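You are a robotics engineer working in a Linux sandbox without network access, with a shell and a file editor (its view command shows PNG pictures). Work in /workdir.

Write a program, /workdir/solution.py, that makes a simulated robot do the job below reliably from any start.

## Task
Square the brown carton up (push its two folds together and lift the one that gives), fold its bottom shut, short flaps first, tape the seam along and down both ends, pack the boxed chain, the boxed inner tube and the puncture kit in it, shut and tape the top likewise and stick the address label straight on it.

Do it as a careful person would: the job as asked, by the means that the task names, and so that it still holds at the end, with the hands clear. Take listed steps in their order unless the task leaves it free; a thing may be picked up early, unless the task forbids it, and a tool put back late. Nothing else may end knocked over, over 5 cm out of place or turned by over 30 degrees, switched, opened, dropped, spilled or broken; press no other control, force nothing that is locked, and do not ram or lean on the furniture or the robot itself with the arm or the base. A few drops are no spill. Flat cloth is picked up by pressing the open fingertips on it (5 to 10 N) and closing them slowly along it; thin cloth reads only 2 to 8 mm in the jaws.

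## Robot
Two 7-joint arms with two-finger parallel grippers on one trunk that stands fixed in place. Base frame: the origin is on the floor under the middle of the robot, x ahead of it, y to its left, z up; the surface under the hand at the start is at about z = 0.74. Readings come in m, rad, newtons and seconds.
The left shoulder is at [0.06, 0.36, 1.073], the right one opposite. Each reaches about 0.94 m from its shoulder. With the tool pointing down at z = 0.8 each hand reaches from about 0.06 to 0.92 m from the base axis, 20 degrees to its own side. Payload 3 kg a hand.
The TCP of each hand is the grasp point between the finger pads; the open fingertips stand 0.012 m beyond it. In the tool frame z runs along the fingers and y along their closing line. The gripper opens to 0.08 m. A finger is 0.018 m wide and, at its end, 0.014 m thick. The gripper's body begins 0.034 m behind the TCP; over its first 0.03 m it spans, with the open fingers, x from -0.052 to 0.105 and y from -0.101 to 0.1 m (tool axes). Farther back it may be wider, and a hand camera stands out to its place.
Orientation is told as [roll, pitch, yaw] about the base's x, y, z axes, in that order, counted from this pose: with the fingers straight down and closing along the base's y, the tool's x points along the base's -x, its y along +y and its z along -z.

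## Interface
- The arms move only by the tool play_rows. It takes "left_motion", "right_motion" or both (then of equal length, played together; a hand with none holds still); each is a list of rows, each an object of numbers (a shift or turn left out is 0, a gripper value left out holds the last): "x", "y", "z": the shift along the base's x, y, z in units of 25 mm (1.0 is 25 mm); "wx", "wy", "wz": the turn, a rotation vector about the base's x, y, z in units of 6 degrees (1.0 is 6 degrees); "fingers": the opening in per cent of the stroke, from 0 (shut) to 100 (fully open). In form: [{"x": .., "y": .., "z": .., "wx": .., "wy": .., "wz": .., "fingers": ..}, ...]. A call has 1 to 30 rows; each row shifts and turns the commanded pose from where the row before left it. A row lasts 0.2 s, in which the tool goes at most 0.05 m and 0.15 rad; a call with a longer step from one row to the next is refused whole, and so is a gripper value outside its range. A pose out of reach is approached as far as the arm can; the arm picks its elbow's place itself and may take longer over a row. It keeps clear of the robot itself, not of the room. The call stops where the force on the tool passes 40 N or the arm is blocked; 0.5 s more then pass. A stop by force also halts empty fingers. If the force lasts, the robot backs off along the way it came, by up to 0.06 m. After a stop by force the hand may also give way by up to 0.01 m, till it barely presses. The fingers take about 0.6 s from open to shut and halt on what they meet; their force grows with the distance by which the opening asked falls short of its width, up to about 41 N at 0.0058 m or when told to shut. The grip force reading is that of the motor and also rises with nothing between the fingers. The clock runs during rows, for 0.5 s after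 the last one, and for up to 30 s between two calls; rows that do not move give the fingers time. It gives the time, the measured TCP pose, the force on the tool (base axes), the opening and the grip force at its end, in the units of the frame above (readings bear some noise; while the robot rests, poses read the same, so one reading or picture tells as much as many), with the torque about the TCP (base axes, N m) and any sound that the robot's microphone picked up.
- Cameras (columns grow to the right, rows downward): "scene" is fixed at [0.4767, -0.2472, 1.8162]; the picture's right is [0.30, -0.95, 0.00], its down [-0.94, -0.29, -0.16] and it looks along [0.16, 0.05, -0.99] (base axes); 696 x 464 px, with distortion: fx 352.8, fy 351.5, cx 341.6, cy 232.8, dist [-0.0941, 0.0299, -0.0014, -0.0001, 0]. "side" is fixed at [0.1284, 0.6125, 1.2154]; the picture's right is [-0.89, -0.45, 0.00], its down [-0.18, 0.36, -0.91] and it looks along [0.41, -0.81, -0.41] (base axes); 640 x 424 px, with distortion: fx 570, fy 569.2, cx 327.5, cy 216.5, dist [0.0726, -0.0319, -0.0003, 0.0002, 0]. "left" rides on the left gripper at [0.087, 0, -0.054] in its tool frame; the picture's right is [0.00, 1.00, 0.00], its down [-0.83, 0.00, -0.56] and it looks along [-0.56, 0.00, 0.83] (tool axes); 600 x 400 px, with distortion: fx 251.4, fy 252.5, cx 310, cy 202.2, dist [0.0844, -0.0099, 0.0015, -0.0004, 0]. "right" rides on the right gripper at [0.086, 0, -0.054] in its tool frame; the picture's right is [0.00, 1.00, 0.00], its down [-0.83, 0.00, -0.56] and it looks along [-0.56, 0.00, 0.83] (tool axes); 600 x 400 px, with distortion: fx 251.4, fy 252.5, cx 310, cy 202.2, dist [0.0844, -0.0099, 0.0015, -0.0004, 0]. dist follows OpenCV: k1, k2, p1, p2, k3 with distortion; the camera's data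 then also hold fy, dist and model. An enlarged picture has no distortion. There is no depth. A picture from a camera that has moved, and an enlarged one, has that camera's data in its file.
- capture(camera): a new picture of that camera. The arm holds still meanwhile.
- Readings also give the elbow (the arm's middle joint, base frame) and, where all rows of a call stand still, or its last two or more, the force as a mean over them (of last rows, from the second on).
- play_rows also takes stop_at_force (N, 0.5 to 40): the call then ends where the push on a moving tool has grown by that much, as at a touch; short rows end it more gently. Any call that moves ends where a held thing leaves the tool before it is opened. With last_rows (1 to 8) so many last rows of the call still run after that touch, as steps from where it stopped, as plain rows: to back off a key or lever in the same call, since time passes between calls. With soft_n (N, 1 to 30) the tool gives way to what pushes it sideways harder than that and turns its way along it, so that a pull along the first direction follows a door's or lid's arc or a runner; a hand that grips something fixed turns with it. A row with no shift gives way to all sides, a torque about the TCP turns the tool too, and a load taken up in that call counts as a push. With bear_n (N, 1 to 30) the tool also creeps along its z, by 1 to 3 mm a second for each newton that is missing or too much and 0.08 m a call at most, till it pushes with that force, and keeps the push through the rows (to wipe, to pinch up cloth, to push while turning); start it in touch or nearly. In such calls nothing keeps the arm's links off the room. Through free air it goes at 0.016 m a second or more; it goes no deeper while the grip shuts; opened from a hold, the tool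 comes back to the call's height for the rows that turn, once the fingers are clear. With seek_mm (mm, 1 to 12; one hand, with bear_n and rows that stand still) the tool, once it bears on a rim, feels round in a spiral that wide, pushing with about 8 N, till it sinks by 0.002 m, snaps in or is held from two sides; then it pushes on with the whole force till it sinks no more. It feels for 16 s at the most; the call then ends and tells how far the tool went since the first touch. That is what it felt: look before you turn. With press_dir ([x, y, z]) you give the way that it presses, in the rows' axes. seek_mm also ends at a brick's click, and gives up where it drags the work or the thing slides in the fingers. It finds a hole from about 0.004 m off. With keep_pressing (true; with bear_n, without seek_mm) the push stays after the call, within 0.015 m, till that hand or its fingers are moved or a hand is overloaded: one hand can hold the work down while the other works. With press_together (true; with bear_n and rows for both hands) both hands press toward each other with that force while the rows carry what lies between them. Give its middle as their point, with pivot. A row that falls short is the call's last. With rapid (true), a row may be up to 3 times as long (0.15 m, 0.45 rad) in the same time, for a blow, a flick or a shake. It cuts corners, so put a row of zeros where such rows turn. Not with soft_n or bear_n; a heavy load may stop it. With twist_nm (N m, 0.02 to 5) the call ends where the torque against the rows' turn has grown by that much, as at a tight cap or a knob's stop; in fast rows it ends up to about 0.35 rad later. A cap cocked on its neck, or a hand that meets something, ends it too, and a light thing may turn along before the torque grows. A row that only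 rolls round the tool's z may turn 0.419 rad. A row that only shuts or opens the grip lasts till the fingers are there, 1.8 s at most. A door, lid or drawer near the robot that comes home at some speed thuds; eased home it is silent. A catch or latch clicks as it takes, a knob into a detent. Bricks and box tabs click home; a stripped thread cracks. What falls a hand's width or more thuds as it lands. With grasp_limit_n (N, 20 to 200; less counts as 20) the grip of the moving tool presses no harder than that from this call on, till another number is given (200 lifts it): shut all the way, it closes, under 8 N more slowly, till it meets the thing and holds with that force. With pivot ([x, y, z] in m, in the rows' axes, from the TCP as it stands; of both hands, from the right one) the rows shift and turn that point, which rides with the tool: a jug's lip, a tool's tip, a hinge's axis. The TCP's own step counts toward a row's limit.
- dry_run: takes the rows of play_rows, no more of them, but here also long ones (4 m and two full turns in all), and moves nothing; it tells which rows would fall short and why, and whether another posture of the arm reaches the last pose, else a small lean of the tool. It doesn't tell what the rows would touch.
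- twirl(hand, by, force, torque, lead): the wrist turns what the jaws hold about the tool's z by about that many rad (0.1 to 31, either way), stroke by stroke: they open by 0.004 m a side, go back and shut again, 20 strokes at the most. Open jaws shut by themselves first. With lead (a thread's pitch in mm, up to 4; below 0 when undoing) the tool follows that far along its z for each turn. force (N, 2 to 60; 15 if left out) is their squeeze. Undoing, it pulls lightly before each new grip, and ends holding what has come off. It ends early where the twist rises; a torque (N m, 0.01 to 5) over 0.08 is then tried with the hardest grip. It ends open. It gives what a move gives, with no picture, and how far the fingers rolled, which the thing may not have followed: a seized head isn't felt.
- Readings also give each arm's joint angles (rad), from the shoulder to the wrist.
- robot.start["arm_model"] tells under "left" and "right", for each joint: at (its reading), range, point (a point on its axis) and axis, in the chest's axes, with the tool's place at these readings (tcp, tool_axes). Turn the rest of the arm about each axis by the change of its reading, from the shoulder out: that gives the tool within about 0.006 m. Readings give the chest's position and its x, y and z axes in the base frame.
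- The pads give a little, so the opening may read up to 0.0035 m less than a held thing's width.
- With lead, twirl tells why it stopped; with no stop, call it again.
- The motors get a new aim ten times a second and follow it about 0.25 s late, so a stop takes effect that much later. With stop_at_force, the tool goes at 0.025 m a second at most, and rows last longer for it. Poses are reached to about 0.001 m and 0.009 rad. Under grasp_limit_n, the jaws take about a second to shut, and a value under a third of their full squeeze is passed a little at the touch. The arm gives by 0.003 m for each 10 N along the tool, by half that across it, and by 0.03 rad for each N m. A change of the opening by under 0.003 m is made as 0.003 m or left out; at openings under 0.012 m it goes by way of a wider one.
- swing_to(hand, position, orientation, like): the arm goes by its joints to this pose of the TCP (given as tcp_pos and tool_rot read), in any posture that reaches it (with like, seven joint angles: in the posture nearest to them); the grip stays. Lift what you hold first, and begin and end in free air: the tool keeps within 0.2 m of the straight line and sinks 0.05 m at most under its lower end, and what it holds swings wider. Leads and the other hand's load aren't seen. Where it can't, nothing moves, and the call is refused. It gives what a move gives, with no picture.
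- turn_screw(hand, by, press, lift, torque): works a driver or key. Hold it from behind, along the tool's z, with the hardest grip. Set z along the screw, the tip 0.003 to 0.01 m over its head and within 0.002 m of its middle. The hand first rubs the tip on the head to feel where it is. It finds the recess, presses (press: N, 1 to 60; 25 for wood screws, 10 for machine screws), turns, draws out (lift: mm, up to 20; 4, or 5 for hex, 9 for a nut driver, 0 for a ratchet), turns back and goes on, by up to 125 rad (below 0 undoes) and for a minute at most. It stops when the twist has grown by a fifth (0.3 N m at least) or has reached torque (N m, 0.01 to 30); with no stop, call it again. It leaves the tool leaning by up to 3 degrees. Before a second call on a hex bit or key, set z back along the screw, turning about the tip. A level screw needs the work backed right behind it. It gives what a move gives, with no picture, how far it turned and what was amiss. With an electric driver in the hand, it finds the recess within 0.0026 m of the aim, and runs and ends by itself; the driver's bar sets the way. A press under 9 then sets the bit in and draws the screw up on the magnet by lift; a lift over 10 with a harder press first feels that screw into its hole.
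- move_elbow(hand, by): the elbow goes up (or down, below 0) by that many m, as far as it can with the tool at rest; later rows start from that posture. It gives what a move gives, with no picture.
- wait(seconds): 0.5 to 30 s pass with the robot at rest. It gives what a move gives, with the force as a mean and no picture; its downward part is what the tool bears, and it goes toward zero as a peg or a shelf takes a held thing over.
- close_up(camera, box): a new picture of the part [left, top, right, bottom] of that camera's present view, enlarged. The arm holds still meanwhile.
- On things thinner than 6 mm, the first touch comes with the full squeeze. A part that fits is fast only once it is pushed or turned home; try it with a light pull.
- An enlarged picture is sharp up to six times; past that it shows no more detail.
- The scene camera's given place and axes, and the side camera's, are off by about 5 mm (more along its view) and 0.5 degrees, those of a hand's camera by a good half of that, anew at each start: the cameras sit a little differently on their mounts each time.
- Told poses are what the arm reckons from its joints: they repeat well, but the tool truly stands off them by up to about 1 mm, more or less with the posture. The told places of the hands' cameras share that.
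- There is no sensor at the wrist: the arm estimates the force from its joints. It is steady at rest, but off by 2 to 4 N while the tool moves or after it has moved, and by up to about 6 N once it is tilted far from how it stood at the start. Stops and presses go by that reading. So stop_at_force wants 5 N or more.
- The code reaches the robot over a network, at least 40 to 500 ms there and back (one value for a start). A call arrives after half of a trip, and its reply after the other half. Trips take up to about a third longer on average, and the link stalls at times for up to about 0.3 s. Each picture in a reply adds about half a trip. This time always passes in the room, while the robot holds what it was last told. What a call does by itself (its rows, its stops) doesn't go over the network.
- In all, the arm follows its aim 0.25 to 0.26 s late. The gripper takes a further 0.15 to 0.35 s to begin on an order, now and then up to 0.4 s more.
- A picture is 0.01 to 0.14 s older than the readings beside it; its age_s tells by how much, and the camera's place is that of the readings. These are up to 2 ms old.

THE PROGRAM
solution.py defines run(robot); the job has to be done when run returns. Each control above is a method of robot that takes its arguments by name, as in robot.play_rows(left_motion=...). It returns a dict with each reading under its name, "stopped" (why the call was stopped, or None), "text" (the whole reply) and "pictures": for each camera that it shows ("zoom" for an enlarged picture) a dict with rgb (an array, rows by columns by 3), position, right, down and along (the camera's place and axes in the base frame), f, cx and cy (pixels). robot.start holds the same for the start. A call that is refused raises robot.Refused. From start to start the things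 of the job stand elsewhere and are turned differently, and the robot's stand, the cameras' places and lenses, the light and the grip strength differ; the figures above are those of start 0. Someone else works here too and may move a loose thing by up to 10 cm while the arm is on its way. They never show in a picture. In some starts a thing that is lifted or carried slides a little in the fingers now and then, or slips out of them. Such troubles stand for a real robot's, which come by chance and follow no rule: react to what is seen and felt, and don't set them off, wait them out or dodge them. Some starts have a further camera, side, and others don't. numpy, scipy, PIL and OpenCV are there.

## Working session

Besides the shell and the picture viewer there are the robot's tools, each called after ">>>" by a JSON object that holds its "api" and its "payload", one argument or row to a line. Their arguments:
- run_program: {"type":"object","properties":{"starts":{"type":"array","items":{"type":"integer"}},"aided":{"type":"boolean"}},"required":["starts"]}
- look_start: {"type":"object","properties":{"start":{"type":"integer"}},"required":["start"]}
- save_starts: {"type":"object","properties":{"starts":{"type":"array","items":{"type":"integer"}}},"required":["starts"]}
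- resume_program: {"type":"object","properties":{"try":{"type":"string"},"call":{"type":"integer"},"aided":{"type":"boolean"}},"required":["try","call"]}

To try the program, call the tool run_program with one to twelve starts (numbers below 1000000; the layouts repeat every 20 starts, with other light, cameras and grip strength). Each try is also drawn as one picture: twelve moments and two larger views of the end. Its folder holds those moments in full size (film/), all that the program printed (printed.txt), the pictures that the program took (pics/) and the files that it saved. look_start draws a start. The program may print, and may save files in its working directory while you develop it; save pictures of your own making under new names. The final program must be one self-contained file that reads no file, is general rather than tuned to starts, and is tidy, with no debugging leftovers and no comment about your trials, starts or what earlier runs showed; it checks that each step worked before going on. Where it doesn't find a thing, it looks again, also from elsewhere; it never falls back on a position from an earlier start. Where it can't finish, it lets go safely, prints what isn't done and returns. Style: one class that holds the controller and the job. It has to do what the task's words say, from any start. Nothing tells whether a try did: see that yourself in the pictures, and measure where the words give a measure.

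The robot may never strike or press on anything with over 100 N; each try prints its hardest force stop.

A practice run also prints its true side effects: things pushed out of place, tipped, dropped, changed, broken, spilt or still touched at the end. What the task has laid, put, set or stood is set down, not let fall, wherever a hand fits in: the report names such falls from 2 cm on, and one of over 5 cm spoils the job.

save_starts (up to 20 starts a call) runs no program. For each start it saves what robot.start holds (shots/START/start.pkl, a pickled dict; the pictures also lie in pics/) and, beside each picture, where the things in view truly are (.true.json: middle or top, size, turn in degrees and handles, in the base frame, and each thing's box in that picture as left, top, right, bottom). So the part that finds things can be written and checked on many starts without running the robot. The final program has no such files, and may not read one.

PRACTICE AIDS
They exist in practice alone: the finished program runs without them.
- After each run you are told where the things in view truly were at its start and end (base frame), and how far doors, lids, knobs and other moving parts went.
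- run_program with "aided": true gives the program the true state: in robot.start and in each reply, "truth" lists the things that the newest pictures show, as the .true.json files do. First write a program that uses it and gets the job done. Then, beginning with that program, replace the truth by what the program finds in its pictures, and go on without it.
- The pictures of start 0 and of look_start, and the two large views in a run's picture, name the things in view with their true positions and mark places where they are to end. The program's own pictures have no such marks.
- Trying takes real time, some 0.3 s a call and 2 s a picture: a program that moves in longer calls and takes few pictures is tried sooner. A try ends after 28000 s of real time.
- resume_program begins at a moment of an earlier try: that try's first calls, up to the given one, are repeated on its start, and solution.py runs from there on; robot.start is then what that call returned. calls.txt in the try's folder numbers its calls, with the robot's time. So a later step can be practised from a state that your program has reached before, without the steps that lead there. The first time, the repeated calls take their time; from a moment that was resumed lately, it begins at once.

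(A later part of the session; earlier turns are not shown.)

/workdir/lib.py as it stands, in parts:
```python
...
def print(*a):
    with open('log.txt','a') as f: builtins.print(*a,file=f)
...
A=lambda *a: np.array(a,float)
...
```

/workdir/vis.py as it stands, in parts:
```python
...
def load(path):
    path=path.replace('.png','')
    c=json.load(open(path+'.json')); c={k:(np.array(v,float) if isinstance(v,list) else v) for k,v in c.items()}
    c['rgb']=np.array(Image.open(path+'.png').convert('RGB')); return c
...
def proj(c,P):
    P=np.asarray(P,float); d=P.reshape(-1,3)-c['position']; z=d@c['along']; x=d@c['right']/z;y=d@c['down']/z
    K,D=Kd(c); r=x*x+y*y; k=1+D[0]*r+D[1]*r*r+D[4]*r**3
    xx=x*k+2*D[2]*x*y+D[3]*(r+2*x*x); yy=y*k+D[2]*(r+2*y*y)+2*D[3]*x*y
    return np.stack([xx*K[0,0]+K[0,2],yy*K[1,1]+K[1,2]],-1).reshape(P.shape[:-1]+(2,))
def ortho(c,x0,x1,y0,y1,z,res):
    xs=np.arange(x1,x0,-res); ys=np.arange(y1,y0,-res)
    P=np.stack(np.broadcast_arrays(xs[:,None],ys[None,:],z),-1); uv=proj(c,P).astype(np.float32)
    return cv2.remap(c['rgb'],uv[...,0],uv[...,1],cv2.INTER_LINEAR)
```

View /workdir/v/a.png

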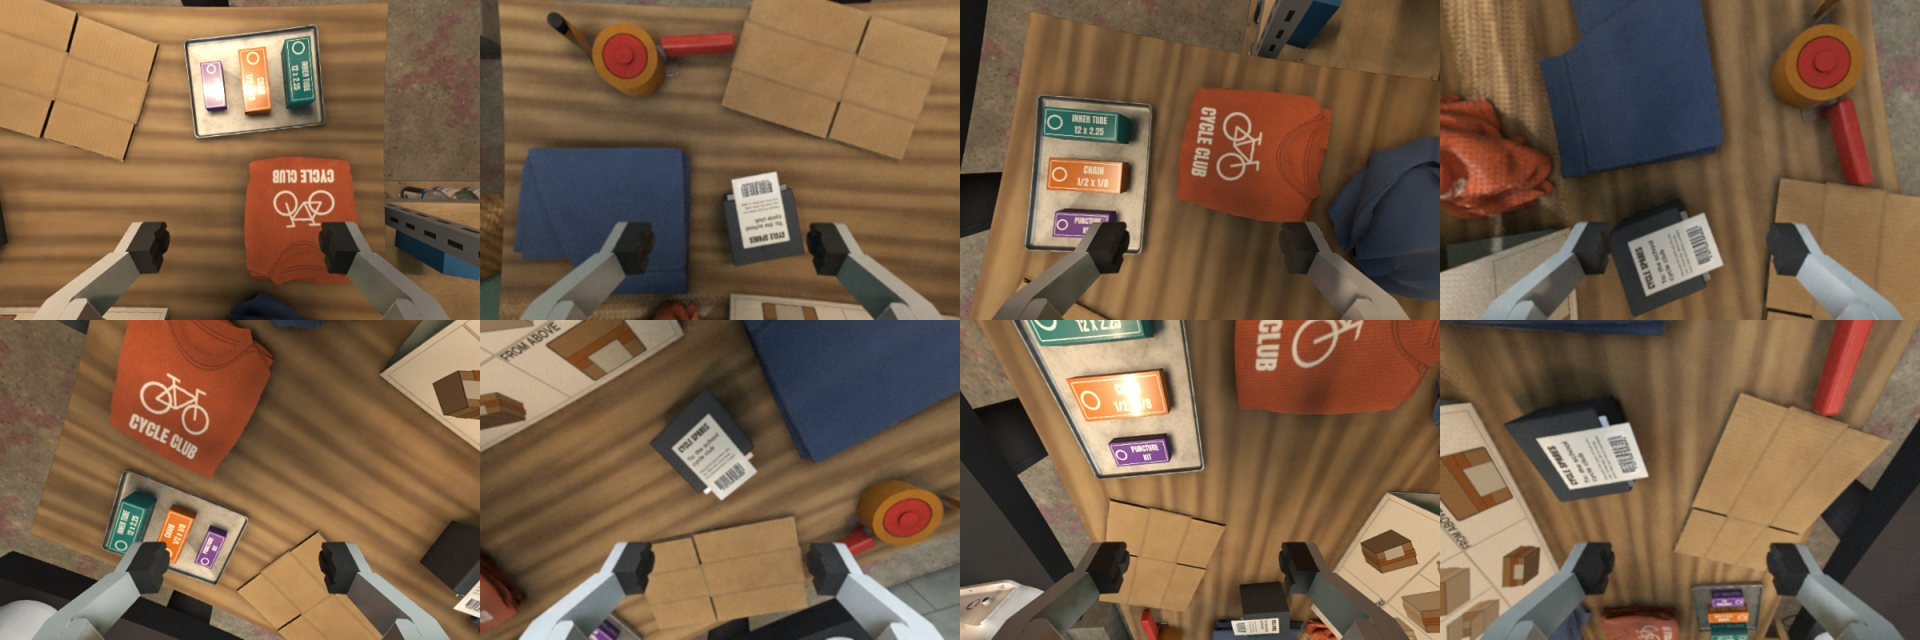

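```bash
cd /workdir; cat > cal.py <<'E'
import glob,pickle,time,itertools,numpy as np,cv2
from scipy.optimize import least_squares
from scipy.spatial.transform import Rotation as Rot
from vis import *
def views(d): 
    o=[]
    for f in sorted(glob.glob(d+'/pics/*.png')):
        n=f.split('/')[-1]
        if n[:3]!='000' and ('left' in n or 'right' in n):
            c=load(f); c['hand']=0 if 'left' in n else 1; o.append(c)
    return o
def axes(c): return np.column_stack([c['right'],c['down'],c['along']])
def fingermask(c):
    m=np.full(c['rgb'].shape[:2],255,np.uint8)
    for P in([(0,400),(0,370),(140,265),(225,265),(225,400)],[(600,400),(600,350),(480,265),(395,265),(395,400)]): cv2.fillPoly(m,[np.array(P,np.int32)],0)
    m[:4]=m[-4:]=0; m[:,:4]=m[:,-4:]=0
    return m
def feats(c,z=.77,res=.0012):
    xs=np.arange(.2,1.1,res); ys=np.arange(-.85,.55,res)
    P=np.stack(np.broadcast_arrays(xs[:,None],ys[None,:],z),-1); uv=proj(c,P).astype(np.float32)
    dd=P-c['position']; ok=(dd@c['along'])/np.linalg.norm(dd,axis=-1)>.55
    g=cv2.remap(cv2.cvtColor(c['rgb'],cv2.COLOR_RGB2GRAY),uv[...,0],uv[...,1],cv2.INTER_CUBIC)
    m=cv2.remap(fingermask(c),uv[...,0],uv[...,1],cv2.INTER_NEAREST)*(ok&(np.linalg.norm(dd,axis=-1)<.62))
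    m=cv2.erode(m.astype(np.uint8),np.ones((9,9)))
    s=cv2.SIFT_create(1500,contrastThreshold=.02,enable_precise_upscale=True); kp=s.detect(g,m)
    kp=list({k.pt:k for k in kp if k.size<14}.values())
    for k in kp: k.angle=0
    kp,D=s.compute(g,kp); p=np.array([k.pt for k in kp])
    W=np.column_stack([xs[0]+p[:,1]*res,ys[0]+p[:,0]*res,np.full(len(p),z)])-c['position']
    W/=np.linalg.norm(W,axis=1)[:,None]
    return W,D/np.linalg.norm(D,axis=1)[:,None]
def closest(pa,a,pb,b):
    t=pb-pa; ab=(a*b).sum(-1); ta=(t*a).sum(-1); tb=(t*b).sum(-1); den=np.maximum(1-ab*ab,1e-6)
    sa=(ta-ab*tb)/den; sb=(ab*ta-tb)/den; n=np.cross(a,b)/np.sqrt(den)[...,None]
    return (n*t).sum(-1),(pa+a*sa[...,None]+pb+b*sb[...,None])/2,sa+sb
def calibrate(V,verbose=False):
    F=[feats(c) for c in V]; M=[]
    for i,j in itertools.combinations(range(len(V)),2):
        S=F[i][1]@F[j][1].T; a=np.arange(len(S)); b=S.argmax(1); keep=(S.argmax(0)[b]==a)&(S[a,b]>.88); a,b=a[keep],b[keep]
        e,P,r=closest(V[i]['position'],F[i][0][a],V[j]['position'],F[j][0][b])
        ok=(abs(e)<.018)&(P[:,2]>.70)&(P[:,2]<.95)&((F[i][0][a]*F[j][0][b]).sum(1)<.99)
        M+=[(i,j,x,y) for x,y in zip(a[ok],b[ok])]
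    M=np.array(M); I,J=M[:,0],M[:,1]
    Ax=np.array([axes(c) for c in V]); Po=np.array([c['position'] for c in V]); H=np.array([c['hand'] for c in V])
    ra=np.array([F[i][0][a]@Ax[i] for i,j,a,b in M]); rb=np.array([F[j][0][b]@Ax[j] for i,j,a,b in M])
    w=np.array([min(1,(25/((I==i)&(J==j)).sum())**.5) for i,j in zip(I,J)])
    sig=np.array([.002,.002,.004,.004,.004,.004])
    def model(x):
        d=x[:12].reshape(2,6)[H]*sig; d=d+x[12:].reshape(-1,6)*np.array([.0004]*3+[.0008]*3)
        p=Po+np.einsum('nij,nj->ni',Ax,d[:,:3]); R=Ax@Rot.from_rotvec(d[:,3:]).as_matrix()
        return closest(p[I],np.einsum('nij,nj->ni',R[I],ra),p[J],np.einsum('nij,nj->ni',R[J],rb))
    x=np.zeros(12+6*len(V))
    for s in(.005,.002,.001,.0007):
        def f(x):
            e=model(x)[0]/s; return np.r_[w*np.sign(e)*np.sqrt(np.log1p(e*e))*s/.0007,x]
        x=least_squares(f,x,max_nfev=8).x
    e,P,r=model(x)
    if verbose: print(len(M),'inl',(abs(e)<.0015).sum(),'med',np.round(np.median(abs(e))*1000,2),'d',np.round(x[:12].reshape(2,6)*sig*1000,1).tolist(),'pose',np.round(x[12:].std(),2))
    return x[:12].reshape(2,6)*sig,P[abs(e)<.001]
def corrected(c,d):
    c=dict(c); A=axes(c); c['position']=c['position']+A@d[:3]; A=A@Rot.from_rotvec(d[3:]).as_matrix(); c['right'],c['down'],c['along']=A.T; return c
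def label(c,t):
    im=ortho(c,t[0]-.1,t[0]+.1,t[1]-.1,t[1]+.1,.815,.0005); g=im.min(2); m=(g>.6*np.percentile(g,92)).astype(np.uint8)
    m=cv2.morphologyEx(m,cv2.MORPH_CLOSE,np.ones((15,15))); cs=cv2.findContours(m,cv2.RETR_EXTERNAL,cv2.CHAIN_APPROX_NONE)[0]
    if not cs: return
    m[:]=0; cv2.fillPoly(m,[max(cs,key=cv2.contourArea)],1); m=cv2.morphologyEx(m,cv2.MORPH_OPEN,cv2.getStructuringElement(2,(41,41)))
    cs=cv2.findContours(m,cv2.RETR_EXTERNAL,cv2.CHAIN_APPROX_NONE)[0]
    if not cs: return
    (u,v),s,a=cv2.minAreaRect(cs[0])
    if abs(max(s)*.5-114)<4 and abs(min(s)*.5-76)<4: return np.round([100-v*.5,100-u*.5],1).tolist()
if __name__=='__main__':
    for k in range(10):
        d=f'runs/044_start{k}'; V=views(d); t0=time.time(); D,P=calibrate(V,True); pickle.dump(D,open(d+'/cal.pkl','wb'))
        t=pickle.load(open(d+'/truth.pkl','rb'))[0]['address label']['centre']
        print('  t',round(time.time()-t0,1),'raw',[label(c,t) for c in V if c['hand']],'cal',[label(corrected(c,D[1]),t) for c in V if c['hand']])
E
python3 cal.py
```

```text
1204 inl 1012 med 0.28 d [[0.8, 4.5, 4.1, -3.1, 2.6, 1.3], [2.7, -1.1, -0.3, -1.2, 2.0, 1.8]] pose 0.18
  t 4.3 raw [None, None, None, None] cal [None, None, None, None]
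832 inl 613 med 0.44 d [[-1.2, 2.3, 1.7, -1.5, 2.1, -1.5], [-1.4, 0.3, -1.3, -0.7, 0.5, -5.7]] pose 0.33
  t 3.8 raw [None, None, [-0.1, -2.3], [-2.4, -0.5]] cal [None, None, [0.7, 0.1], [1.5, 1.9]]
1010 inl 821 med 0.33 d [[0.8, -1.3, 2.2, -1.4, -0.0, -0.3], [0.4, 0.3, -1.6, -0.2, 8.6, 2.6]] pose 0.17
  t 4.0 raw [None, None, None, None] cal [None, None, None, None]
809 inl 578 med 0.52 d [[1.4, -1.7, -9.4, 2.7, 2.1, -2.0], [2.3, -1.6, -4.0, -1.1, 2.7, -1.1]] pose 0.25
  t 4.5 raw [None, None, [-1.2, 2.7], [1.1, 1.6]] cal [None, None, [-0.0, 0.2], [0.2, 0.5]]
1042 inl 834 med 0.31 d [[-0.3, -0.4, -2.5, 0.0, 2.2, -6.2], [0.9, 1.4, -2.7, -3.0, 0.2, -4.5]] pose 0.34
  t 4.3 raw [[-2.9, -2.2], [-0.2, -4.2], [1.3, -1.1], [-1.6, -3.0]] cal [[0.7, -0.2], [0.1, -0.2], [-0.2, -0.0], [0.8, 0.3]]
1483 inl 1252 med 0.28 d [[2.8, 0.1, -4.0, 3.5, -5.8, 2.7], [-1.0, -0.7, -3.4, -2.2, -0.9, -4.1]] pose 0.24
  t 5.0 raw [None, None, None, [-3.6, 0.1]] cal [None, None, None, None]
813 inl 572 med 0.48 d [[-1.7, -0.6, 0.5, 1.5, 2.1, -1.4], [2.6, 1.5, 4.6, 1.4, 2.1, 4.5]] pose 0.2
  t 5.9 raw [None, None, None, None] cal [None, None, [-2.1, -1.0], None]
695 inl 500 med 0.44 d [[-2.5, -0.8, -0.7, -1.7, -3.7, -0.1], [1.4, 0.2, 0.9, -0.3, -1.1, -0.0]] pose 0.21
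  t 4.1 raw [None, None, None, None] cal [None, None, None, None]
558 inl 420 med 0.44 d [[-0.4, 1.0, -3.8, -7.1, 0.7, 1.6], [-0.4, -0.5, -1.0, -0.1, -4.7, -2.0]] pose 0.28
  t 4.2 raw [None, None, [-1.5, -0.9], [-1.8, 1.8]] cal [None, None, None, [1.4, 2.3]]
1164 inl 903 med 0.37 d [[-0.2, 2.6, 2.4, 3.9, 2.4, 3.8], [0.7, 0.0, -3.1, 1.1, 1.3, 3.2]] pose 0.26
  t 4.9 raw [None, None, None, [0.9, 1.7]] cal [None, None, None, [0.9, 0.8]]
```

```bash
cd /workdir
cat > t.py <<'E'
from cal import *
ims=[]
for k in(0,2,5,7):
    d=f'runs/044_start{k}'; V=views(d); D=pickle.load(open(d+'/cal.pkl','rb')); T=pickle.load(open(d+'/truth.pkl','rb'))[0]; t=T['red tape gun']
    if k==0: print(t, T['order tray'],T['puncture kit'],T['folded orange t-shirt'],list(T))
    c=corrected([c for c in V if c['hand']][0],D[1]); a=np.radians(t['yaw']); u=np.array([np.cos(a),np.sin(a),0]); v=np.array([-u[1],u[0],0]); print(np.round([(c['position']-t['centre'])@u,(c['position']-t['centre'])@v],3))
    for z in (.78,.796):
        us=np.arange(-.17,.17,.0004); vs=np.arange(.08,-.08,-.0004)
        P=np.array([*t['centre'][:2],z])+us[None,:,None]*u+vs[:,None,None]*v; uv=proj(c,P).astype(np.float32)
        im=cv2.remap(c['rgb'],uv[...,0],uv[...,1],cv2.INTER_CUBIC); px=lambda a,b:(int((a+.17)/.0004),int((.08-b)/.0004))
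        if z>.79:
            for r in(.053,.038): cv2.circle(im,px(.0368,.0108),int(r/.0004),(0,255,255),1)
            cv2.circle(im,px(.1418,-.0481),30,(0,255,255),1)
        else: cv2.rectangle(im,px(-.1526,-.0178-.011),px(-.022,-.0178+.011),(0,255,255),1)
        ims.append(im)
cv2.imwrite('v/a.png',np.vstack([np.hstack(ims[i:i+2]) for i in range(0,6,2)])[...,::-1])
E
python3 t.py
```

```text
{'name': 'red tape gun', 'centre': [0.461, -0.561, 0.769], 'size': [0.307, 0.125, 0.058], 'yaw': -88.0, 'tilt': 0, 'foot_top_z': [0.74, 0.798], 'handles': [[0.44, -0.468, 0.769]]} {'name': 'order tray', 'centre': [0.505, 0.109, 0.747], 'size': [0.26, 0.19, 0.014], 'yaw': -94.0, 'tilt': 0, 'foot_top_z': [0.74, 0.754]} {'name': 'puncture kit', 'centre': [0.499, 0.03, 0.756], 'size': [0.085, 0.04, 0.024], 'yaw': -4.0, 'tilt': 0, 'foot_top_z': [0.744, 0.768]} {'name': 'folded orange t-shirt', 'centre': [0.76, 0.207, 0.771], 'size': [0.215, 0.244, 0.021], 'yaw': -89.0, 'tilt': 0, 'foot_top_z': [0.761, 0.781]} ['brown carton', 'boxed chain', 'brown carton inside', 'boxed inner tube', 'puncture kit', 'address label', 'brown carton back bottom flap', 'brown carton right bottom flap', 'brown carton back wall', 'folded orange t-shirt', 'brown carton back top flap', 'order tray', 'brown carton front bottom flap', 'brown carton left bottom flap', 'brown carton left wall', 'label feeder', 'red tape gun', 'brown carton front top flap', 'folded blue shorts', 'brown carton right wall', 'brown carton left top flap', 'brown carton right top flap']
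[-0.138  0.143]
[-0.079  0.091]
[-0.128  0.2  ]
[-0.175  0.006]
```

View /workdir/v/a.png

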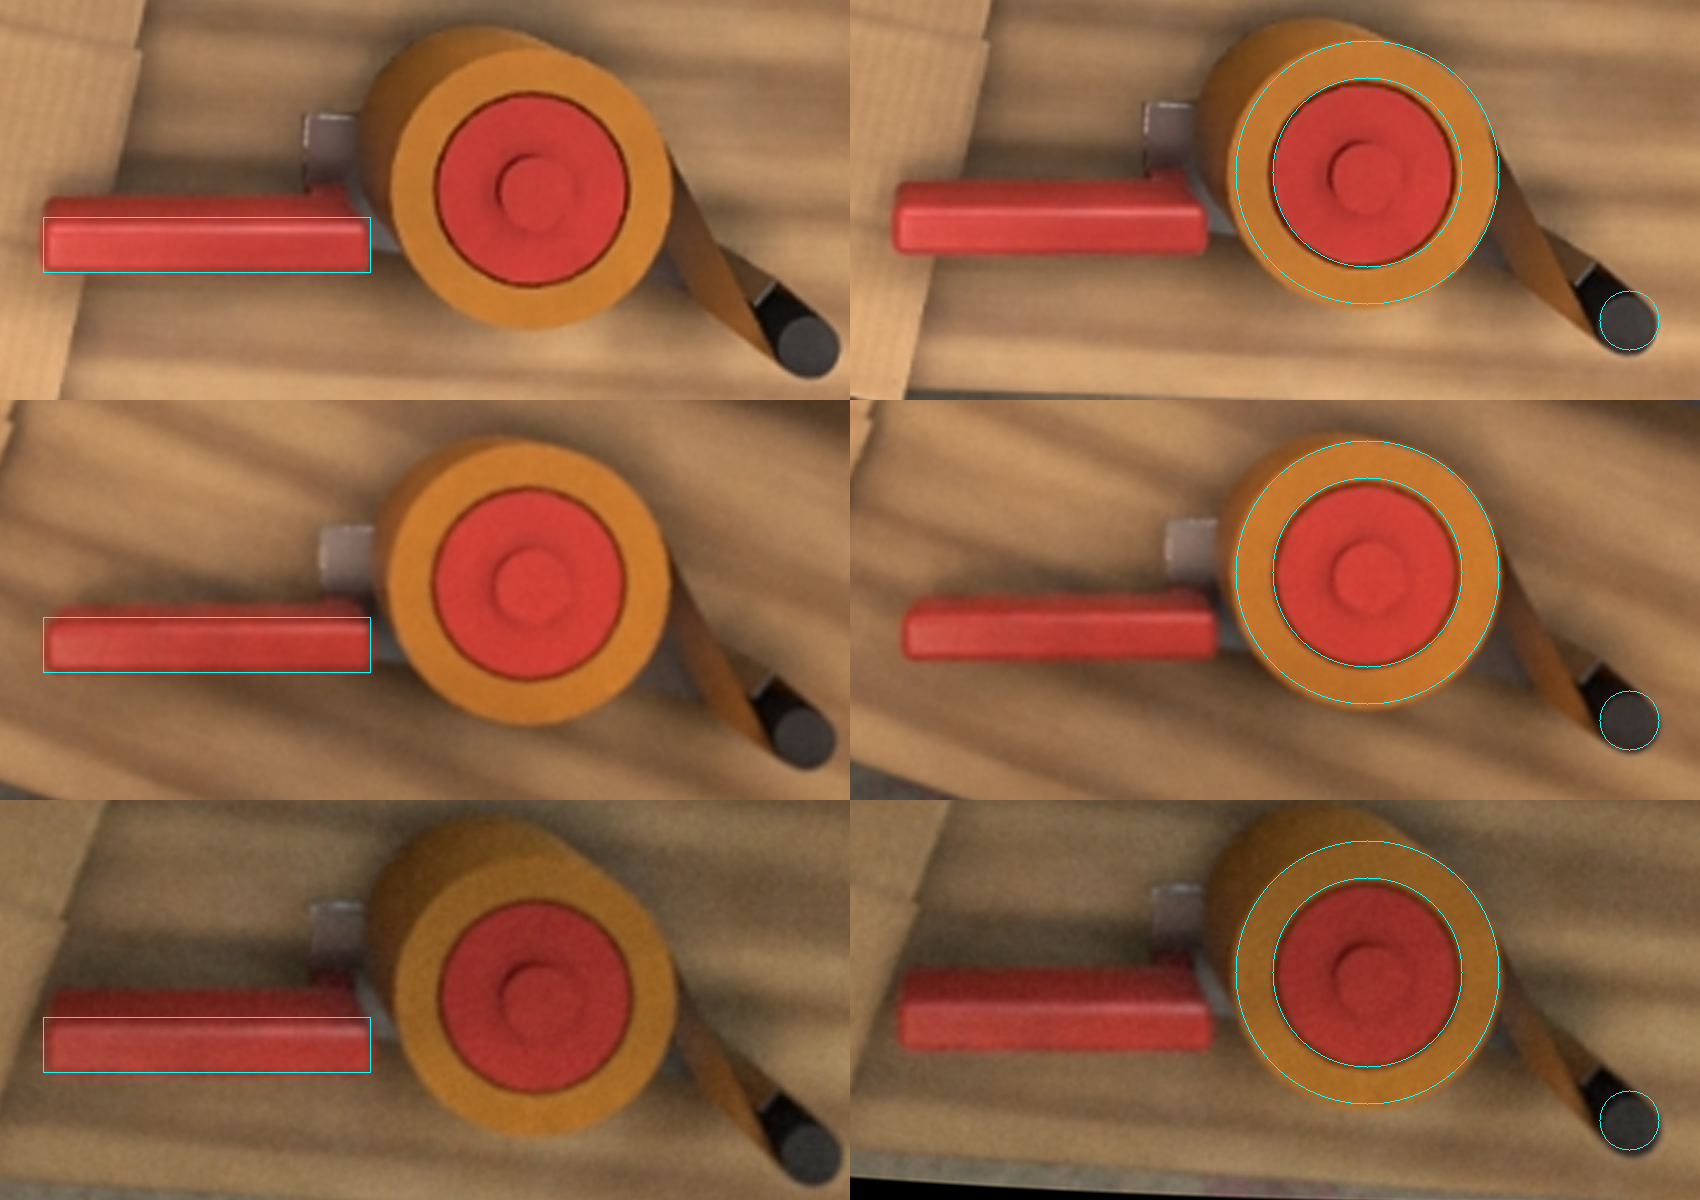

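```bash
cd /workdir; for n in 016 020 022 023 025 033 034 035; do echo "#### $n"; cat runs/${n}_start14/log.txt | cut -c1-175 | sed -e 's/ bB0//; s/ bT0//; s/ fB0//; s/ fT0//; s/ lT0//; s/ rT0//; s/ lB0//; s/ rB0//; s/ rT-0//; s/ rB-0//; s/red tape gun.*//' | head -24; done
```

```text
#### 016
 C@[0.508, -0.063, 0.742] y-85.0 t0 bW178 lW2 rW2
t31 l p[0.4979 0.0452 0.755 ] err[ 0.3  0.1 -0.1] 0.1d F[-1.0, 1.6, -0.4] gap0.0479 q[ 0.44  0.58  0.17  2.27  0.09  0.22 -1.  ]
STOP stopped in row 9 (right hand): the force on the tool changed by as much as 
t34 r p[ 0.5314 -0.3404  0.7601] err[  1.1 -11.8  -0. ] 0.3d F[-0.8, -1.3, -0.1] gap0.0479 q[-0.27  0.47  0.26  2.44  0.06  0.26 -1.75]
 C@[0.508, -0.072, 0.742] y-85.0 t0 bW178 lW2 rW2
span 0.3683604705397185
t35 l p[0.4978 0.0553 0.7545] err[ 0.2  7.7 -0.2] 0.3d F[-2.9, 14.6, 2.0] gap0.0479 q[ 0.42  0.57  0.17  2.28  0.09  0.22 -1.01]
t35 r p[ 0.5319 -0.3316  0.7706] err[ 1.7 -5.9  0.9] 0.3d F[1.0, -13.6, -0.6] gap0.0479 q[-0.26  0.44  0.28  2.45  0.07  0.27 -1.74]
6 [-2.9, 14.6, 2.0] [1.0, -13.6, -0.6] C@[0.509, -0.064, 0.742] y-85.0 t0 bW174 lW6 rW6
t36 l p[0.4978 0.0549 0.7544] err[ 0.2  7.3 -0.3] 0.3d F[-2.4, 13.8, 1.8] gap0.0479 q[ 0.42  0.57  0.17  2.28  0.09  0.22 -1.01]
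t36 r p[ 0.5314 -0.3306  0.7807] err[ 1.1 -4.3  0.9] 0.3d F[0.5, -8.9, 0.5] gap0.0479 q[-0.27  0.41  0.29  2.46  0.08  0.3  -1.74]
10 [-2.4, 13.8, 1.8] [0.5, -8.9, 0.5] C@[0.509, -0.065, 0.742] y-85.0 t0 bW170 lW10 rW10
t38 l p[0.4986 0.049  0.7542] err[ 0.6  6.4 -0.5] 0.2d F[-2.2, 12.6, 1.1] gap0.0479 q[ 0.43  0.58  0.17  2.27  0.09  0.22 -1.  ]
25 [-2.2, 12.6, 1.1] [0.9, -8.2, 0.9] C@[0.509, -0.07, 0.751] y-85.0 t5 bW167 lW13 rW13
125 [-2.3, 1.3, -1.3] [-1.2, -0.7, 1.4] C@[0.515, -0.141, 0.816] y-85.0 t42 bW54 lW126 rW126
STOP stopped in row 5 (left hand): the force on the tool passed its limit at 50 
t46 l p[ 0.5111 -0.0543  0.9205] err[ 2.6 23.2 -4.6] 2.6d F[-2.3, 3.9, 1.2] gap0.0479 q[-0.44  0.72  1.19  2.29  0.59  0.04 -1.61]
t46 r p[ 0.5253 -0.2361  0.9033] err[  4.7 -20.8   0.1] 2.5d F[-3.2, -1.3, -0.6] gap0.0479 q[-0.24  0.09  0.46  2.47  0.32  0.59 -1.7 ]
150 [-2.3, 3.9, 1.2] [-3.2, -1.3, -0.6] C@[0.517, -0.135, 0.831] y-86.0 t53 bW45 lW135 rW135
110 [-2.0, 1.6, -1.4] [-1.8, -0.4, 0.6] C@[0.515, -0.144, 0.791] y-85.0 t27 bW68 lW112 rW112
90 [-2.9, 0.1, 0.1] [-1.8, -0.4, 4.1] C@[0.514, -0.135, 0.742] y-85.0 t0 bW96 lW84 rW84
rel C@[0.514, -0.135, 0.742] y-85.0 t0 bW99 lW81 rW81
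10s C@[0.514, -0.135, 0.742] y-85.0 t0 bW99 lW81 rW81
#### 020
 C@[0.514, -0.135, 0.742] y-85.0 t0 bW99 lW81 rW81
t72 l p[0.5005 0.0052 0.8555] err[-0.  -0.  -0.2] 0.3d F[0.1, -0.1, -0.2] gap0.0562 q[-0.85  1.41  1.22  2.28 -2.62  0.48  0.37]
t72 r p[ 0.5284 -0.312   0.8556] err[ 0.2 -0.7 -0.1] 0.2d F[-2.6, -0.9, 0.6] gap0.0562 q[-0.42  0.26  0.3   2.5   1.54  0.83 -3.43]
t74 l p[ 0.5027 -0.0234  0.8554] err[-0.5  2.3 -0.3] 0.4d F[-2.5, 7.4, -0.5] gap0.0562 q[-0.77  1.43  1.23  2.23 -2.59  0.51  0.37]
t74 r p[ 0.526  -0.2788  0.856 ] err[ 1.  -4.4  0.3] 0.4d F[-1.4, -7.6, 0.9] gap0.0562 q[-0.38  0.24  0.34  2.52  1.64  0.78 -3.44]
sq C@[0.516, -0.149, 0.742] y-85.0 t0 bW91 lW89 rW89
t78 l p[ 0.532  -0.0175  0.9192] err[ 0.6  2.7 -0.4] 0.2d F[-3.7, 7.5, -0.6] gap0.0562 q[-0.8   1.43  1.38  2.14 -1.02  0.62 -0.37]
t78 r p[ 0.5543 -0.2726  0.9196] err[ 1.1 -3.7 -0. ] 0.4d F[-0.8, -7.9, -0.7] gap0.0562 q[-0.3   0.29  0.25  2.17  0.73  1.18 -2.06]
mid C@[0.457, -0.152, 0.845] y-85.0 t50 bW90 lW90 rW90
t82 l p[ 0.5423 -0.0167  0.873 ] err[ 1.5  2.7 -0.7] 0.2d F[-2.9, 8.3, -0.8] gap0.0562 q[-0.66  1.48  1.28  1.85 -0.3   0.94 -0.54]
t82 r p[ 0.5636 -0.2719  0.8726] err[ 1.1 -3.8 -1.1] 0.4d F[-0.8, -8.7, -0.6] gap0.0562 q[-0.25  0.72  0.2   1.71  0.56  1.67 -1.51]
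end C@[0.439, -0.153, 0.87] y-85.0 t90 bW90 lW90 rW90
t83 l p[ 0.5423 -0.0167  0.8626] err[1.5 2.7 0.4] 0.3d F[-1.9, 8.0, 3.6] gap0.0558 q[-0.64  1.44  1.24  1.85 -0.23  0.92 -0.6 ]
t83 r p[ 0.5647 -0.2719  0.8634] err[ 2.2 -3.8  1.2] 0.4d F[-0.7, -11.1, 5.7] gap0.0562 q[-0.25  0.74  0.2   1.7   0.56  1.66 -1.51]
down C@[0.44, -0.154, 0.861] y-85.0 t90 bW90 lW90 rW90
t85 l p[0.5379 0.0208 0.8614] err[ 0.6  0.3 -0.8] 0.3d F[-2.0, 1.6, 0.4] gap0.0562 q[-0.74  1.42  1.23  1.92 -0.23  0.94 -0.62]
t85 r p[ 0.5671 -0.3087  0.8614] err[ 1.1 -0.7 -0.8] 0.4d F[-2.6, -1.1, -0.2] gap0.0562 q[-0.29  0.76  0.17  1.66  0.52  1.71 -1.54]
rel C@[0.439, -0.154, 0.861] y-85.0 t90 bW90 fT1 lW90 rW90
brown carton [0.439, -0.154, 0.861] None None
brown carton inside None None None
brown carton left wall [0.507, -0.036, 0.861] [0.581, -0.032, 0.861] 89.8
brown carton right wall [0.526, -0.259, 0.861] [0.451, -0.263, 0.861] 89.8
brown carton left top flap [0.507, -0.036, 0.782] [0.507, -0.036, 0.82] 0.0
brown carton left bottom flap [0.507, -0.036, 0.941] [0.507, -0.036, 0.903] 0.0
#### 022
 C@[0.439, -0.154, 0.861] y-85.0 t90 bW90 fT1 lW90 rW90
t91 swing l p[0.4964, 0.0799, 1.0151] q[-0.05 -0.03  0.61  2.25  0.02  0.91  0.64] None
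t94 swing r p[0.5364, -0.3744, 1.0151] q[-0.12 -0.14  0.09  2.39  0.02  0.9  -0.13] None
0 [-0.5, 1.3, -0.4] [-2.0, -0.4, 0.3] C@[0.443, -0.147, 0.861] y-87.0 t90 bW91 fB1 lW89 rW89 
0 [-0.8, 3.9, -0.6] [-0.2, -2.7, 0.6] C@[0.443, -0.15, 0.861] y-87.0 t90 bW91 fB1 fT1 lB4 lW89 rB3 rW89
15 [-2.1, 6.5, 0.2] [-1.6, -4.6, 2.3] C@[0.443, -0.152, 0.861] y-87.0 t90 bW90 fB1 lB13 lW90 rB13 rW90
30 [-1.9, 6.7, 2.1] [-0.3, -4.1, 2.9] C@[0.443, -0.152, 0.861] y-87.0 t90 bW90 fB1 lB28 lW90 rB27 rW90
0 [-0.4, 0.2, -0.7] [-1.4, 1.3, -0.2] C@[0.443, -0.152, 0.861] y-87.0 t90 bW90 fB1 lB11 lW90 rB10 rW90
60 [-2.8, 4.7, 4.9] [0.1, -2.4, 5.8] C@[0.443, -0.152, 0.861] y-87.0 t90 bW90 fB1 lB57 lW90 rB56 rW90
15 [-1.2, 1.9, 0.2] [-2.0, 2.1, 0.2] C@[0.442, -0.152, 0.861] y-87.0 t90 bW90 fB1 lB26 lW90 rB26 rW90
90 [-3.1, 5.4, 5.4] [0.7, -2.3, 7.7] C@[0.443, -0.152, 0.861] y-87.0 t90 bW90 fB1 lB83 lW90 rB83 rW90
30 [-0.7, 0.9, -0.6] [-2.7, 0.9, 0.5] C@[0.442, -0.152, 0.861] y-87.0 t90 bW90 fB1 fT1 lB42 lW90 rB42 rW90
90 [-1.8, 2.5, 5.3] [0.4, -2.7, 6.0] C@[0.442, -0.152, 0.861] y-87.0 t90 bW89 fB1 lB83 lW91 rB84 rW91
30 [0.3, 0.9, -0.2] [-1.9, 1.3, 0.5] C@[0.441, -0.152, 0.861] y-87.0 t90 bW89 fB1 fT1 lB49 lW91 rB49 rW91
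120 [-1.4, 1.1, 5.9] [-2.9, 0.1, 7.0] C@[0.442, -0.153, 0.861] y-87.0 t90 bT1 bW90 fB1 lB114 lW90 rB115 rW90
135 [0.8, 0.0, 4.8] [-0.6, 1.4, 5.7] C@[0.442, -0.153, 0.861] y-87.0 t90 bT1 bW90 fB1 lB130 lW90 rB131 rW90
45 [-1.1, 0.1, -0.9] [-0.8, 0.9, -0.8] C@[0.442, -0.152, 0.861] y-87.0 t90 bT1 bW91 fB1 lB69 lW89 rB69 rW89
 C@[0.442, -0.152, 0.861] y-87.0 t90 bT1 bW91 fB1 lB69 lW89 rB69 rW89
#### 023
 C@[0.442, -0.153, 0.861] y-87.0 t90 bT1 bW90 fB1 lB130 lW90 rB131 rW90
140 [0.1, -0.6, 2.7] [-1.6, 2.7, 5.6] C@[0.442, -0.153, 0.861] y-87.0 t90 bW90 fB1 lB141 lW90 rB141 rW90
147 [-0.3, -0.8, 3.7] [-1.3, 1.8, 4.9] C@[0.441, -0.153, 0.861] y-87.0 t90 bW90 fB1 lB147 lW90 rB149 rW90
153 [0.1, -2.7, 1.5] [-0.3, 3.0, 3.0] C@[0.441, -0.153, 0.861] y-87.0 t90 bW90 fB1 fT1 lB153 lW90 rB155 rW90
 C@[0.441, -0.153, 0.861] y-87.0 t90 bW90 fB1 fT1 lB153 lW90 rB155 rW90
60 [-1.1, 1.0, -1.7] [0.6, 0.9, 0.8] C@[0.441, -0.153, 0.861] y-87.0 t90 bW90 fB1 lB93 lW90 rB94 rW90
 C@[0.441, -0.153, 0.861] y-87.0 t90 bW90 fB1 lB93 lW90 rB94 rW90
 C@[0.441, -0.153, 0.861] y-87.0 t90 bW90 fB1 fT1 lB93 lW90 rB94 rW90
#### 025
 C@[0.441, -0.153, 0.861] y-87.0 t90 bW90 fB1 fT1 lB93 lW90 rB94 rW90
0.0032 C@[0.442, -0.152, 0.861] y-87.0 t90 bB-0 bW90 fB1 lB92 lW90 rB94 rW90
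t162 r p[ 0.6127 -0.1761  0.9768] err[-0.7 -0.3  0.8] 0.2d F[-1.7, 0.5, -0.6] gap0.0032 q[ 0.29  0.21  0.03  2.05 -0.01  0.88  0.15]
carry C@[0.595, -0.026, 0.865] y-170.0 t88 bB-2 bW93 fB1 fT1 lB92 lW87 rB94 rW87
yawed C@[0.595, -0.026, 0.861] y-170.0 t90 bB-0 bW93 fB1 lB92 lW87 rB94 rW87
[ 0.605 -0.102  0.   ]
t170 l p[0.5832 0.0284 1.0503] err[ 1.3 -0.6  0.8] 0.1d F[-1.5, -0.2, 0.1] gap0.0799 q[ 0.17  0.11  0.34  2.1   0.65  0.68 -1.36]
t170 r p[ 0.6279 -0.2333  1.051 ] err[-0.2 -0.3  1.5] 0.2d F[-2.2, -0.3, 0.2] gap0.0799 q[ 0.02  0.16  0.05  1.96  0.6   1.17 -1.96]
0 [-1.6, 0.1, 0.0] [-2.4, -1.3, 2.8] C@[0.595, -0.026, 0.861] y-170.0 t90 bB-0 bW93 fB1 fT1 lB92 lW87 rB94 rW87
0 [-2.5, 1.6, -0.9] [-2.4, -0.2, -0.9] C@[0.595, -0.026, 0.861] y-170.0 t90 bB-0 bW93 fB1 fT1 lB92 lW87 rB94 rW87
t175 r p[ 0.6188 -0.179   0.9672] err[ 1.  -4.6  1. ] 0.3d F[-2.1, -8.7, 0.5] gap0.0799 q[ 0.08  0.26  0.11  2.05  0.67  0.95 -1.99]
20 [-3.2, 9.6, -1.2] [-2.1, -8.7, 0.5] C@[0.595, -0.027, 0.862] y-170.0 t90 bB15 bW93 fB16 fT1 lB92 lW87 rB94 rW87
t176 r p[ 0.6155 -0.157   0.9567] err[ 1.7 -4.9  1.3] 0.2d F[-0.4, -8.8, 1.9] gap0.0799 q[ 0.1   0.28  0.13  2.05  0.68  0.91 -1.97]
45 [-2.0, 8.5, 0.3] [-0.4, -8.8, 1.9] C@[0.596, -0.026, 0.861] y-170.0 t90 bB40 bW92 fB42 fT1 lB92 lW88 rB94 rW88
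t178 l p[ 0.6013 -0.0665  0.9384] err[2.2 2.3 3.1] 0.3d F[-2.0, 8.3, 3.9] gap0.0799 q[ 0.32  0.47  0.35  1.93  0.58  0.43 -1.3 ]
t178 r p[ 0.6123 -0.1401  0.939 ] err[ 1.4 -4.9  3.7] 0.3d F[0.4, -6.3, 5.9] gap0.0799 q[ 0.12  0.31  0.15  2.06  0.7   0.86 -1.97]
75 [-2.0, 8.3, 3.9] [0.4, -6.3, 5.9] C@[0.596, -0.026, 0.861] y-170.0 t90 bB68 bW93 fB70 fT1 lB92 lW87 rB94 rW87
t179 l p[ 0.602  -0.0712  0.9318] err[2.2 1.2 3.8] 0.2d F[-2.2, 6.8, 4.9] gap0.0799 q[ 0.33  0.5   0.35  1.92  0.58  0.42 -1.29]
t179 r p[ 0.6115 -0.1348  0.9318] err[ 1.3 -3.2  3.8] 0.2d F[-2.7, -6.8, 5.6] gap0.0799 q[ 0.13  0.33  0.15  2.06  0.7   0.84 -1.98]
85 [-2.2, 6.8, 4.9] [-2.7, -6.8, 5.6] C@[0.596, -0.026, 0.861] y-170.0 t90 bB80 bW93 fB80 fT1 lB92 lW87 rB94 rW87
t180 l p[ 0.6023 -0.0732  0.9262] err[2.2 1.1 3.9] 0.2d F[-1.7, 4.4, 4.7] gap0.0799 q[ 0.33  0.51  0.35  1.91  0.58  0.41 -1.3 ]
t180 r p[ 0.611 -0.133  0.926] err[ 1.1 -3.3  3.7] 0.1d F[-1.4, -5.5, 5.3] gap0.0799 q[ 0.13  0.34  0.16  2.06  0.71  0.83 -1.98]
92 [-1.7, 4.4, 4.7] [-1.4, -5.5, 5.3] C@[0.596, -0.026, 0.861] y-170.0 t90 bB88 bW93 fB87 fT1 lB92 lW87 rB94 rW87
30 [-1.7, -0.3, -0.5] [-1.4, -0.4, -1.0] C@[0.596, -0.026, 0.861] y-170.0 t90 bB52 bW93 fB51 fT1 lB92 lW87 rB94 rW87
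#### 033
 C@[0.595, -0.02, 0.861] y-171.0 t90 bB90 bT1 bW92 rB94 rW88 
t332 swing l p[0.5762, 0.0861, 1.0328] q[-0.34  0.19  0.67  2.08  0.82  1.   -1.46] None
t338 swing r p[0.6339, -0.2784, 1.0334] q[-0.39  0.41  0.38  1.69  0.5   1.52 -1.75] None
carried C@[0.577, 0.015, 0.861] y170.0 t90 bB90 bT1 bW92 fB90 fT1 lB92 lW88 rB94 rW88
t350 l p[0.5831 0.0515 0.8639] err[0.6 0.  0.4] 0.3d F[-1.2, 2.0, -0.1] gap0.0562 q[-0.08  1.03  0.49  1.33  0.48  1.66 -1.1 ]
t350 r p[ 0.5434 -0.1724  0.8637] err[0.4 0.  0.2] 0.3d F[-3.0, -3.7, 2.1] gap0.0558 q[-0.33  0.69  0.42  1.91  0.72  1.42 -1.29]
sq C@[0.577, 0.015, 0.861] y170.0 t90 bB90 bT1 bW92 fB90 fT1 lB92 lW88 rB94 rW88
end C@[0.539, 0.021, 0.868] y160.0 t90 bB90 bT1 bW92 fB90 fT1 lB91 lW88 rB93 rW88
t360 l p[0.5389 0.0394 0.8565] err[ 1.7  4.3 -0.3] 0.5d F[1.8, 7.7, 1.0] gap0.0558 q[-0.38  0.66  1.    2.18  1.8   0.08 -3.38]
t360 r p[ 0.5052 -0.1435  0.8573] err[-0.8 -2.   0.5] 0.2d F[-4.5, -6.6, 2.2] gap0.0558 q[-0.15  0.26  0.56  2.45  2.35  0.38 -3.52]
down C@[0.539, 0.023, 0.857] y-100.0 t89 bB90 bT1 bW92 fB90 fT1 lB91 lW88 rB93 rW88
rel C@[0.538, 0.023, 0.853] y-101.0 t87 bB90 bT1 bW92 fB90 fT1 lB91 lW88 rB93 rW88
t367 l p[0.5741 0.0533 0.8547] err[ 0.9  0.2 -0.6] 0.2d F[-0.7, 2.0, 0.8] gap0.0562 q[-0.03  1.03  0.42  1.33  0.54  1.7  -1.11]
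t367 r p[ 0.5339 -0.1705  0.8548] err[ 0.2  0.3 -0.5] 0.3d F[-1.5, -2.5, 1.9] gap0.0558 q[-0.28  0.71  0.37  1.9   0.74  1.45 -1.28]
t369 l p[0.5715 0.0328 0.8556] err[2.5 3.3 0.3] 0.5d F[-0.9, 10.4, 2.7] gap0.0562 q[-0.01  1.04  0.44  1.32  0.55  1.68 -1.09]
t369 r p[ 0.5396 -0.1516  0.8542] err[ 1.7 -4.5 -1.1] 0.7d F[-2.2, -12.0, 2.1] gap0.0558 q[-0.26  0.72  0.39  1.89  0.75  1.42 -1.25]
sq C@[0.537, 0.021, 0.855] y-128.0 t88 bB90 bT1 bW92 fB90 fT1 lB91 lW88 rB93 rW88
end C@[0.604, 0.01, 0.799] y-10.0 t91 bB90 bT1 bW92 fB90 fT1 lB90 lW88 rB91 rT1 rW88
t376 l p[0.6065 0.0269 0.8186] err[2.7 3.6 0.7] 0.3d F[1.0, 7.2, 2.0] gap0.0562 q[-0.35  0.9   0.95  2.05  1.01  0.01 -2.72]
t376 r p[ 0.5726 -0.1558  0.8173] err[-0.1 -2.5 -0.6] 0.3d F[-2.3, -5.6, 0.9] gap0.0558 q[-0.21  0.51  0.56  2.22  2.16  0.3  -3.46]
down C@[0.604, 0.011, 0.787] y-10.0 t90 bB90 bT1 bW92 fB90 fT1 lB90 lW88 rB91 rT1 rW88
rel C@[0.603, 0.011, 0.787] y-10.0 t90 bB90 bT1 bW92 fB90 fT1 lB90 lW88 rB91 rT1 rW88
 C@[0.603, 0.011, 0.787] y-10.0 t90 bB90 bT1 bW92 fB90 fT1 lW88 rT1 rW88
carton [0.603, 0.011, 0.787] None
#### 034
 C@[0.603, 0.011, 0.787] y-10.0 t90 bB90 bT1 bW92 fB90 fT1 lW88 rT1 rW88
t384 swing l p[0.6143, 0.0572, 0.9956] q[-0.06  0.33  0.52  1.93  0.28  0.85 -1.5 ] None
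t387 swing r p[0.571, -0.1873, 0.9963] q[-0.36  0.02  0.62  2.31  0.52  0.72 -1.52] None
0 [-1.2, 1.5, 0.3] [-0.8, -0.5, 0.9] C@[0.603, 0.011, 0.787] y-10.0 t90 bB90 bT1 bW92 fB90 fT1 lW88 rB91 rT1 rW88
0 [-0.9, 0.8, -0.1] [-2.1, -0.1, -1.1] C@[0.603, 0.011, 0.787] y-10.0 t90 bB90 bT-0 bW92 fB90 lW88 rB91 rT1 rW88
20 [-0.7, -4.7, -0.7] [-2.3, 5.8, -0.8] C@[0.603, 0.01, 0.788] y-10.0 t90 bB90 bT-19 bW92 fB90 fT-20 lW88 rB91 rT1 rW88
65 [-1.2, -4.7, 2.7] [-0.8, 6.4, 4.7] C@[0.603, 0.01, 0.787] y-10.0 t90 bB90 bT-63 bW92 fB90 fT-63 lW88 rB91 rT1 rW88
95 [-0.2, -2.4, 4.5] [-2.9, 1.8, 4.4] C@[0.603, 0.01, 0.787] y-10.0 t90 bB90 bT-92 bW92 fB90 fT-92 lB90 rB91 rT1 rW88
t398 l p[0.614  0.0585 0.8144] err[0.1 2.3 3.5] 0.4d F[-0.1, 1.7, 7.3] gap0.0799 q[ 0.18  0.63  0.3   1.93 -0.06  0.57 -1.26]
135 [-0.1, 1.7, 7.3] [-0.8, 0.0, 9.1] C@[0.603, 0.01, 0.787] y-10.0 t90 bB90 bT-133 bW92 fB90 fT-129 lB90 lW88 rB91 rT1 rW88
45 [-0.3, 0.9, -0.5] [-2.2, 0.1, 0.5] C@[0.603, 0.01, 0.787] y-10.0 t90 bB90 bT-70 bW92 fB90 fT-68 lB90 lW88 rB91 rT1 rW88
135 [-1.0, 2.7, 4.8] [-1.1, -0.4, 7.8] C@[0.603, 0.01, 0.787] y-10.0 t90 bB90 bT-132 bW92 fB90 fT-130 lB90 lW88 rB91 rT1 rW88
45 [0.6, 3.0, 0.5] [-1.5, 0.1, -1.4] C@[0.602, 0.011, 0.787] y-10.0 t90 bB90 bT-80 bW92 fB90 fT-78 lB90 lW88 rB91 rT1 rW88
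 C@[0.602, 0.011, 0.787] y-10.0 t90 bT-80 bW92 fB90 fT-78 lW88 rT1 rW88 
#### 035
 C@[0.602, 0.011, 0.787] y-10.0 t90 bT-80 bW92 fB90 fT-78 lW88 rT1 rW88 
t431 r p[ 0.446  -0.1317  0.8902] err[-0.4 -0.5 -0.8] 0.2d F[-1.1, 1.1, -0.4] gap0.0032 q[-0.28  0.05  0.8   2.57 -0.07  0.53 -0.81]
slid C@[0.569, -0.08, 0.788] y-12.0 t90 bB90 bT-80 bW92 fB90 fT-78 lB90 lT-0 lW88 rB91 rT1
    [('chain', [-0.086, 0.264, 0.757], 4.0, 0), (' tube', [-0.106, 0.341, 0.766], 4.0, 0), ('e kit', [-0.065, 0.186, 0.756], 4.0, 0)]
t442 l p[0.5603 0.1295 0.9672] err[0.3 0.5 1.2] 0.3d F[-1.1, 2.0, -0.6] gap0.0389 q[0.07 0.27 0.35 1.98 0.03 1.15 0.47]
lifted C@[0.569, -0.08, 0.788] y-13.0 t90 bB90 bT-80 bW92 fB90 fT-78 lB90 lT-0 lW88 rB91 rT1
    [('chain', [-0.086, 0.264, 0.757], 4.0, 0), (' tube', [-0.106, 0.341, 0.766], 4.0, 0), ('e kit', [-0.065, 0.186, 0.956], 4.0, 0)]
back C@[0.605, 0.005, 0.787] y-13.0 t90 bT-80 fB90 fT-78 lB90 lW88 rB91 rT1 rW88
    [('chain', [-0.086, 0.264, 0.757], 4.0, 0), (' tube', [-0.106, 0.341, 0.766], 4.0, 0), ('e kit', [-0.065, 0.186, 0.956], 4.0, 0)]
t459 l p[ 0.625  -0.0721  0.7815] err[ 0.5 -0.9  4.7] 0.4d F[-0.7, -0.7, -1.0] gap0.0389 q[ 0.48  0.87  0.27  1.61 -1.19  0.72 -0.09]
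in C@[0.605, 0.005, 0.787] y-13.0 t90 bB90 bT-80 bW92 fB90 fT-78 lB90 lW88 rB91 rT1 rW88
    [('chain', [-0.086, 0.264, 0.757], 4.0, 0), (' tube', [-0.106, 0.341, 0.766], 4.0, 0), ('e kit', [0.04, 0.0, 0.771], -99.0, 28)]
let go C@[0.605, 0.005, 0.787] y-13.0 t90 bB90 bT-80 bW92 fB90 fT-78 lB90 lW88 rB90 rT1 rW88
    [('chain', [-0.086, 0.264, 0.757], 4.0, 0), (' tube', [-0.106, 0.341, 0.766], 4.0, 0), ('e kit', [0.046, 0.0, 0.759], -99.0, 0)]
out C@[0.607, 0.003, 0.787] y-14.0 t90 bB90 bT-80 bW92 fB90 fT-78 lW88 rB90 rT1 rW88
    [('chain', [-0.086, 0.264, 0.757], 4.0, 0), (' tube', [-0.106, 0.341, 0.766], 4.0, 0), ('e kit', [0.048, -0.001, 0.759], -100.0, 0)]
t477 l p[0.5519 0.2095 0.9698] err[-1.1  0.5  1.8] 0.4d F[-1.0, 1.9, -4.1] gap0.0518 q[-0.02  0.16  0.3   2.1   0.05  1.13  0.32]
lifted C@[0.607, 0.003, 0.787] y-14.0 t90 bT-80 fB90 fT-78 lB90 lW88 rT1 
    [('chain', [-0.086, 0.265, 0.956], 4.0, 0), (' tube', [-0.106, 0.341, 0.766], 4.0, 0), ('e kit', [0.048, -0.001, 0.759], -100.0, 0)]
t485 l p[ 0.5596 -0.0593  0.7861] err[0.1 0.5 4.7] 0.8d F[-0.6, 4.0, 2.3] gap0.0518 q[ 0.4   1.14  0.5   1.07 -0.42  1.57 -0.92]
in C@[0.607, 0.003, 0.788] y-14.0 t90 bB90 bT-80 bW92 fB90 fT-78 lB90 lW88 rB90 rW88
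    [('chain', [-0.04, -0.0, 0.774], -99.0, 27), (' tube', [-0.106, 0.341, 0.766], 4.0, 0), ('e kit', [0.049, -0.002, 0.759], -100.0, 0)]
let go C@[0.607, 0.004, 0.787] y-14.0 t90 bB90 bT-80 bW92 fB90 fT-78 lB90 lW88 rB90 rW88
    [('chain', [-0.047, -0.001, 0.76], -100.0, 0), (' tube', [-0.106, 0.341, 0.766], 4.0, 0), ('e kit', [0.049, -0.002, 0.759], -100.0, 0)]
```

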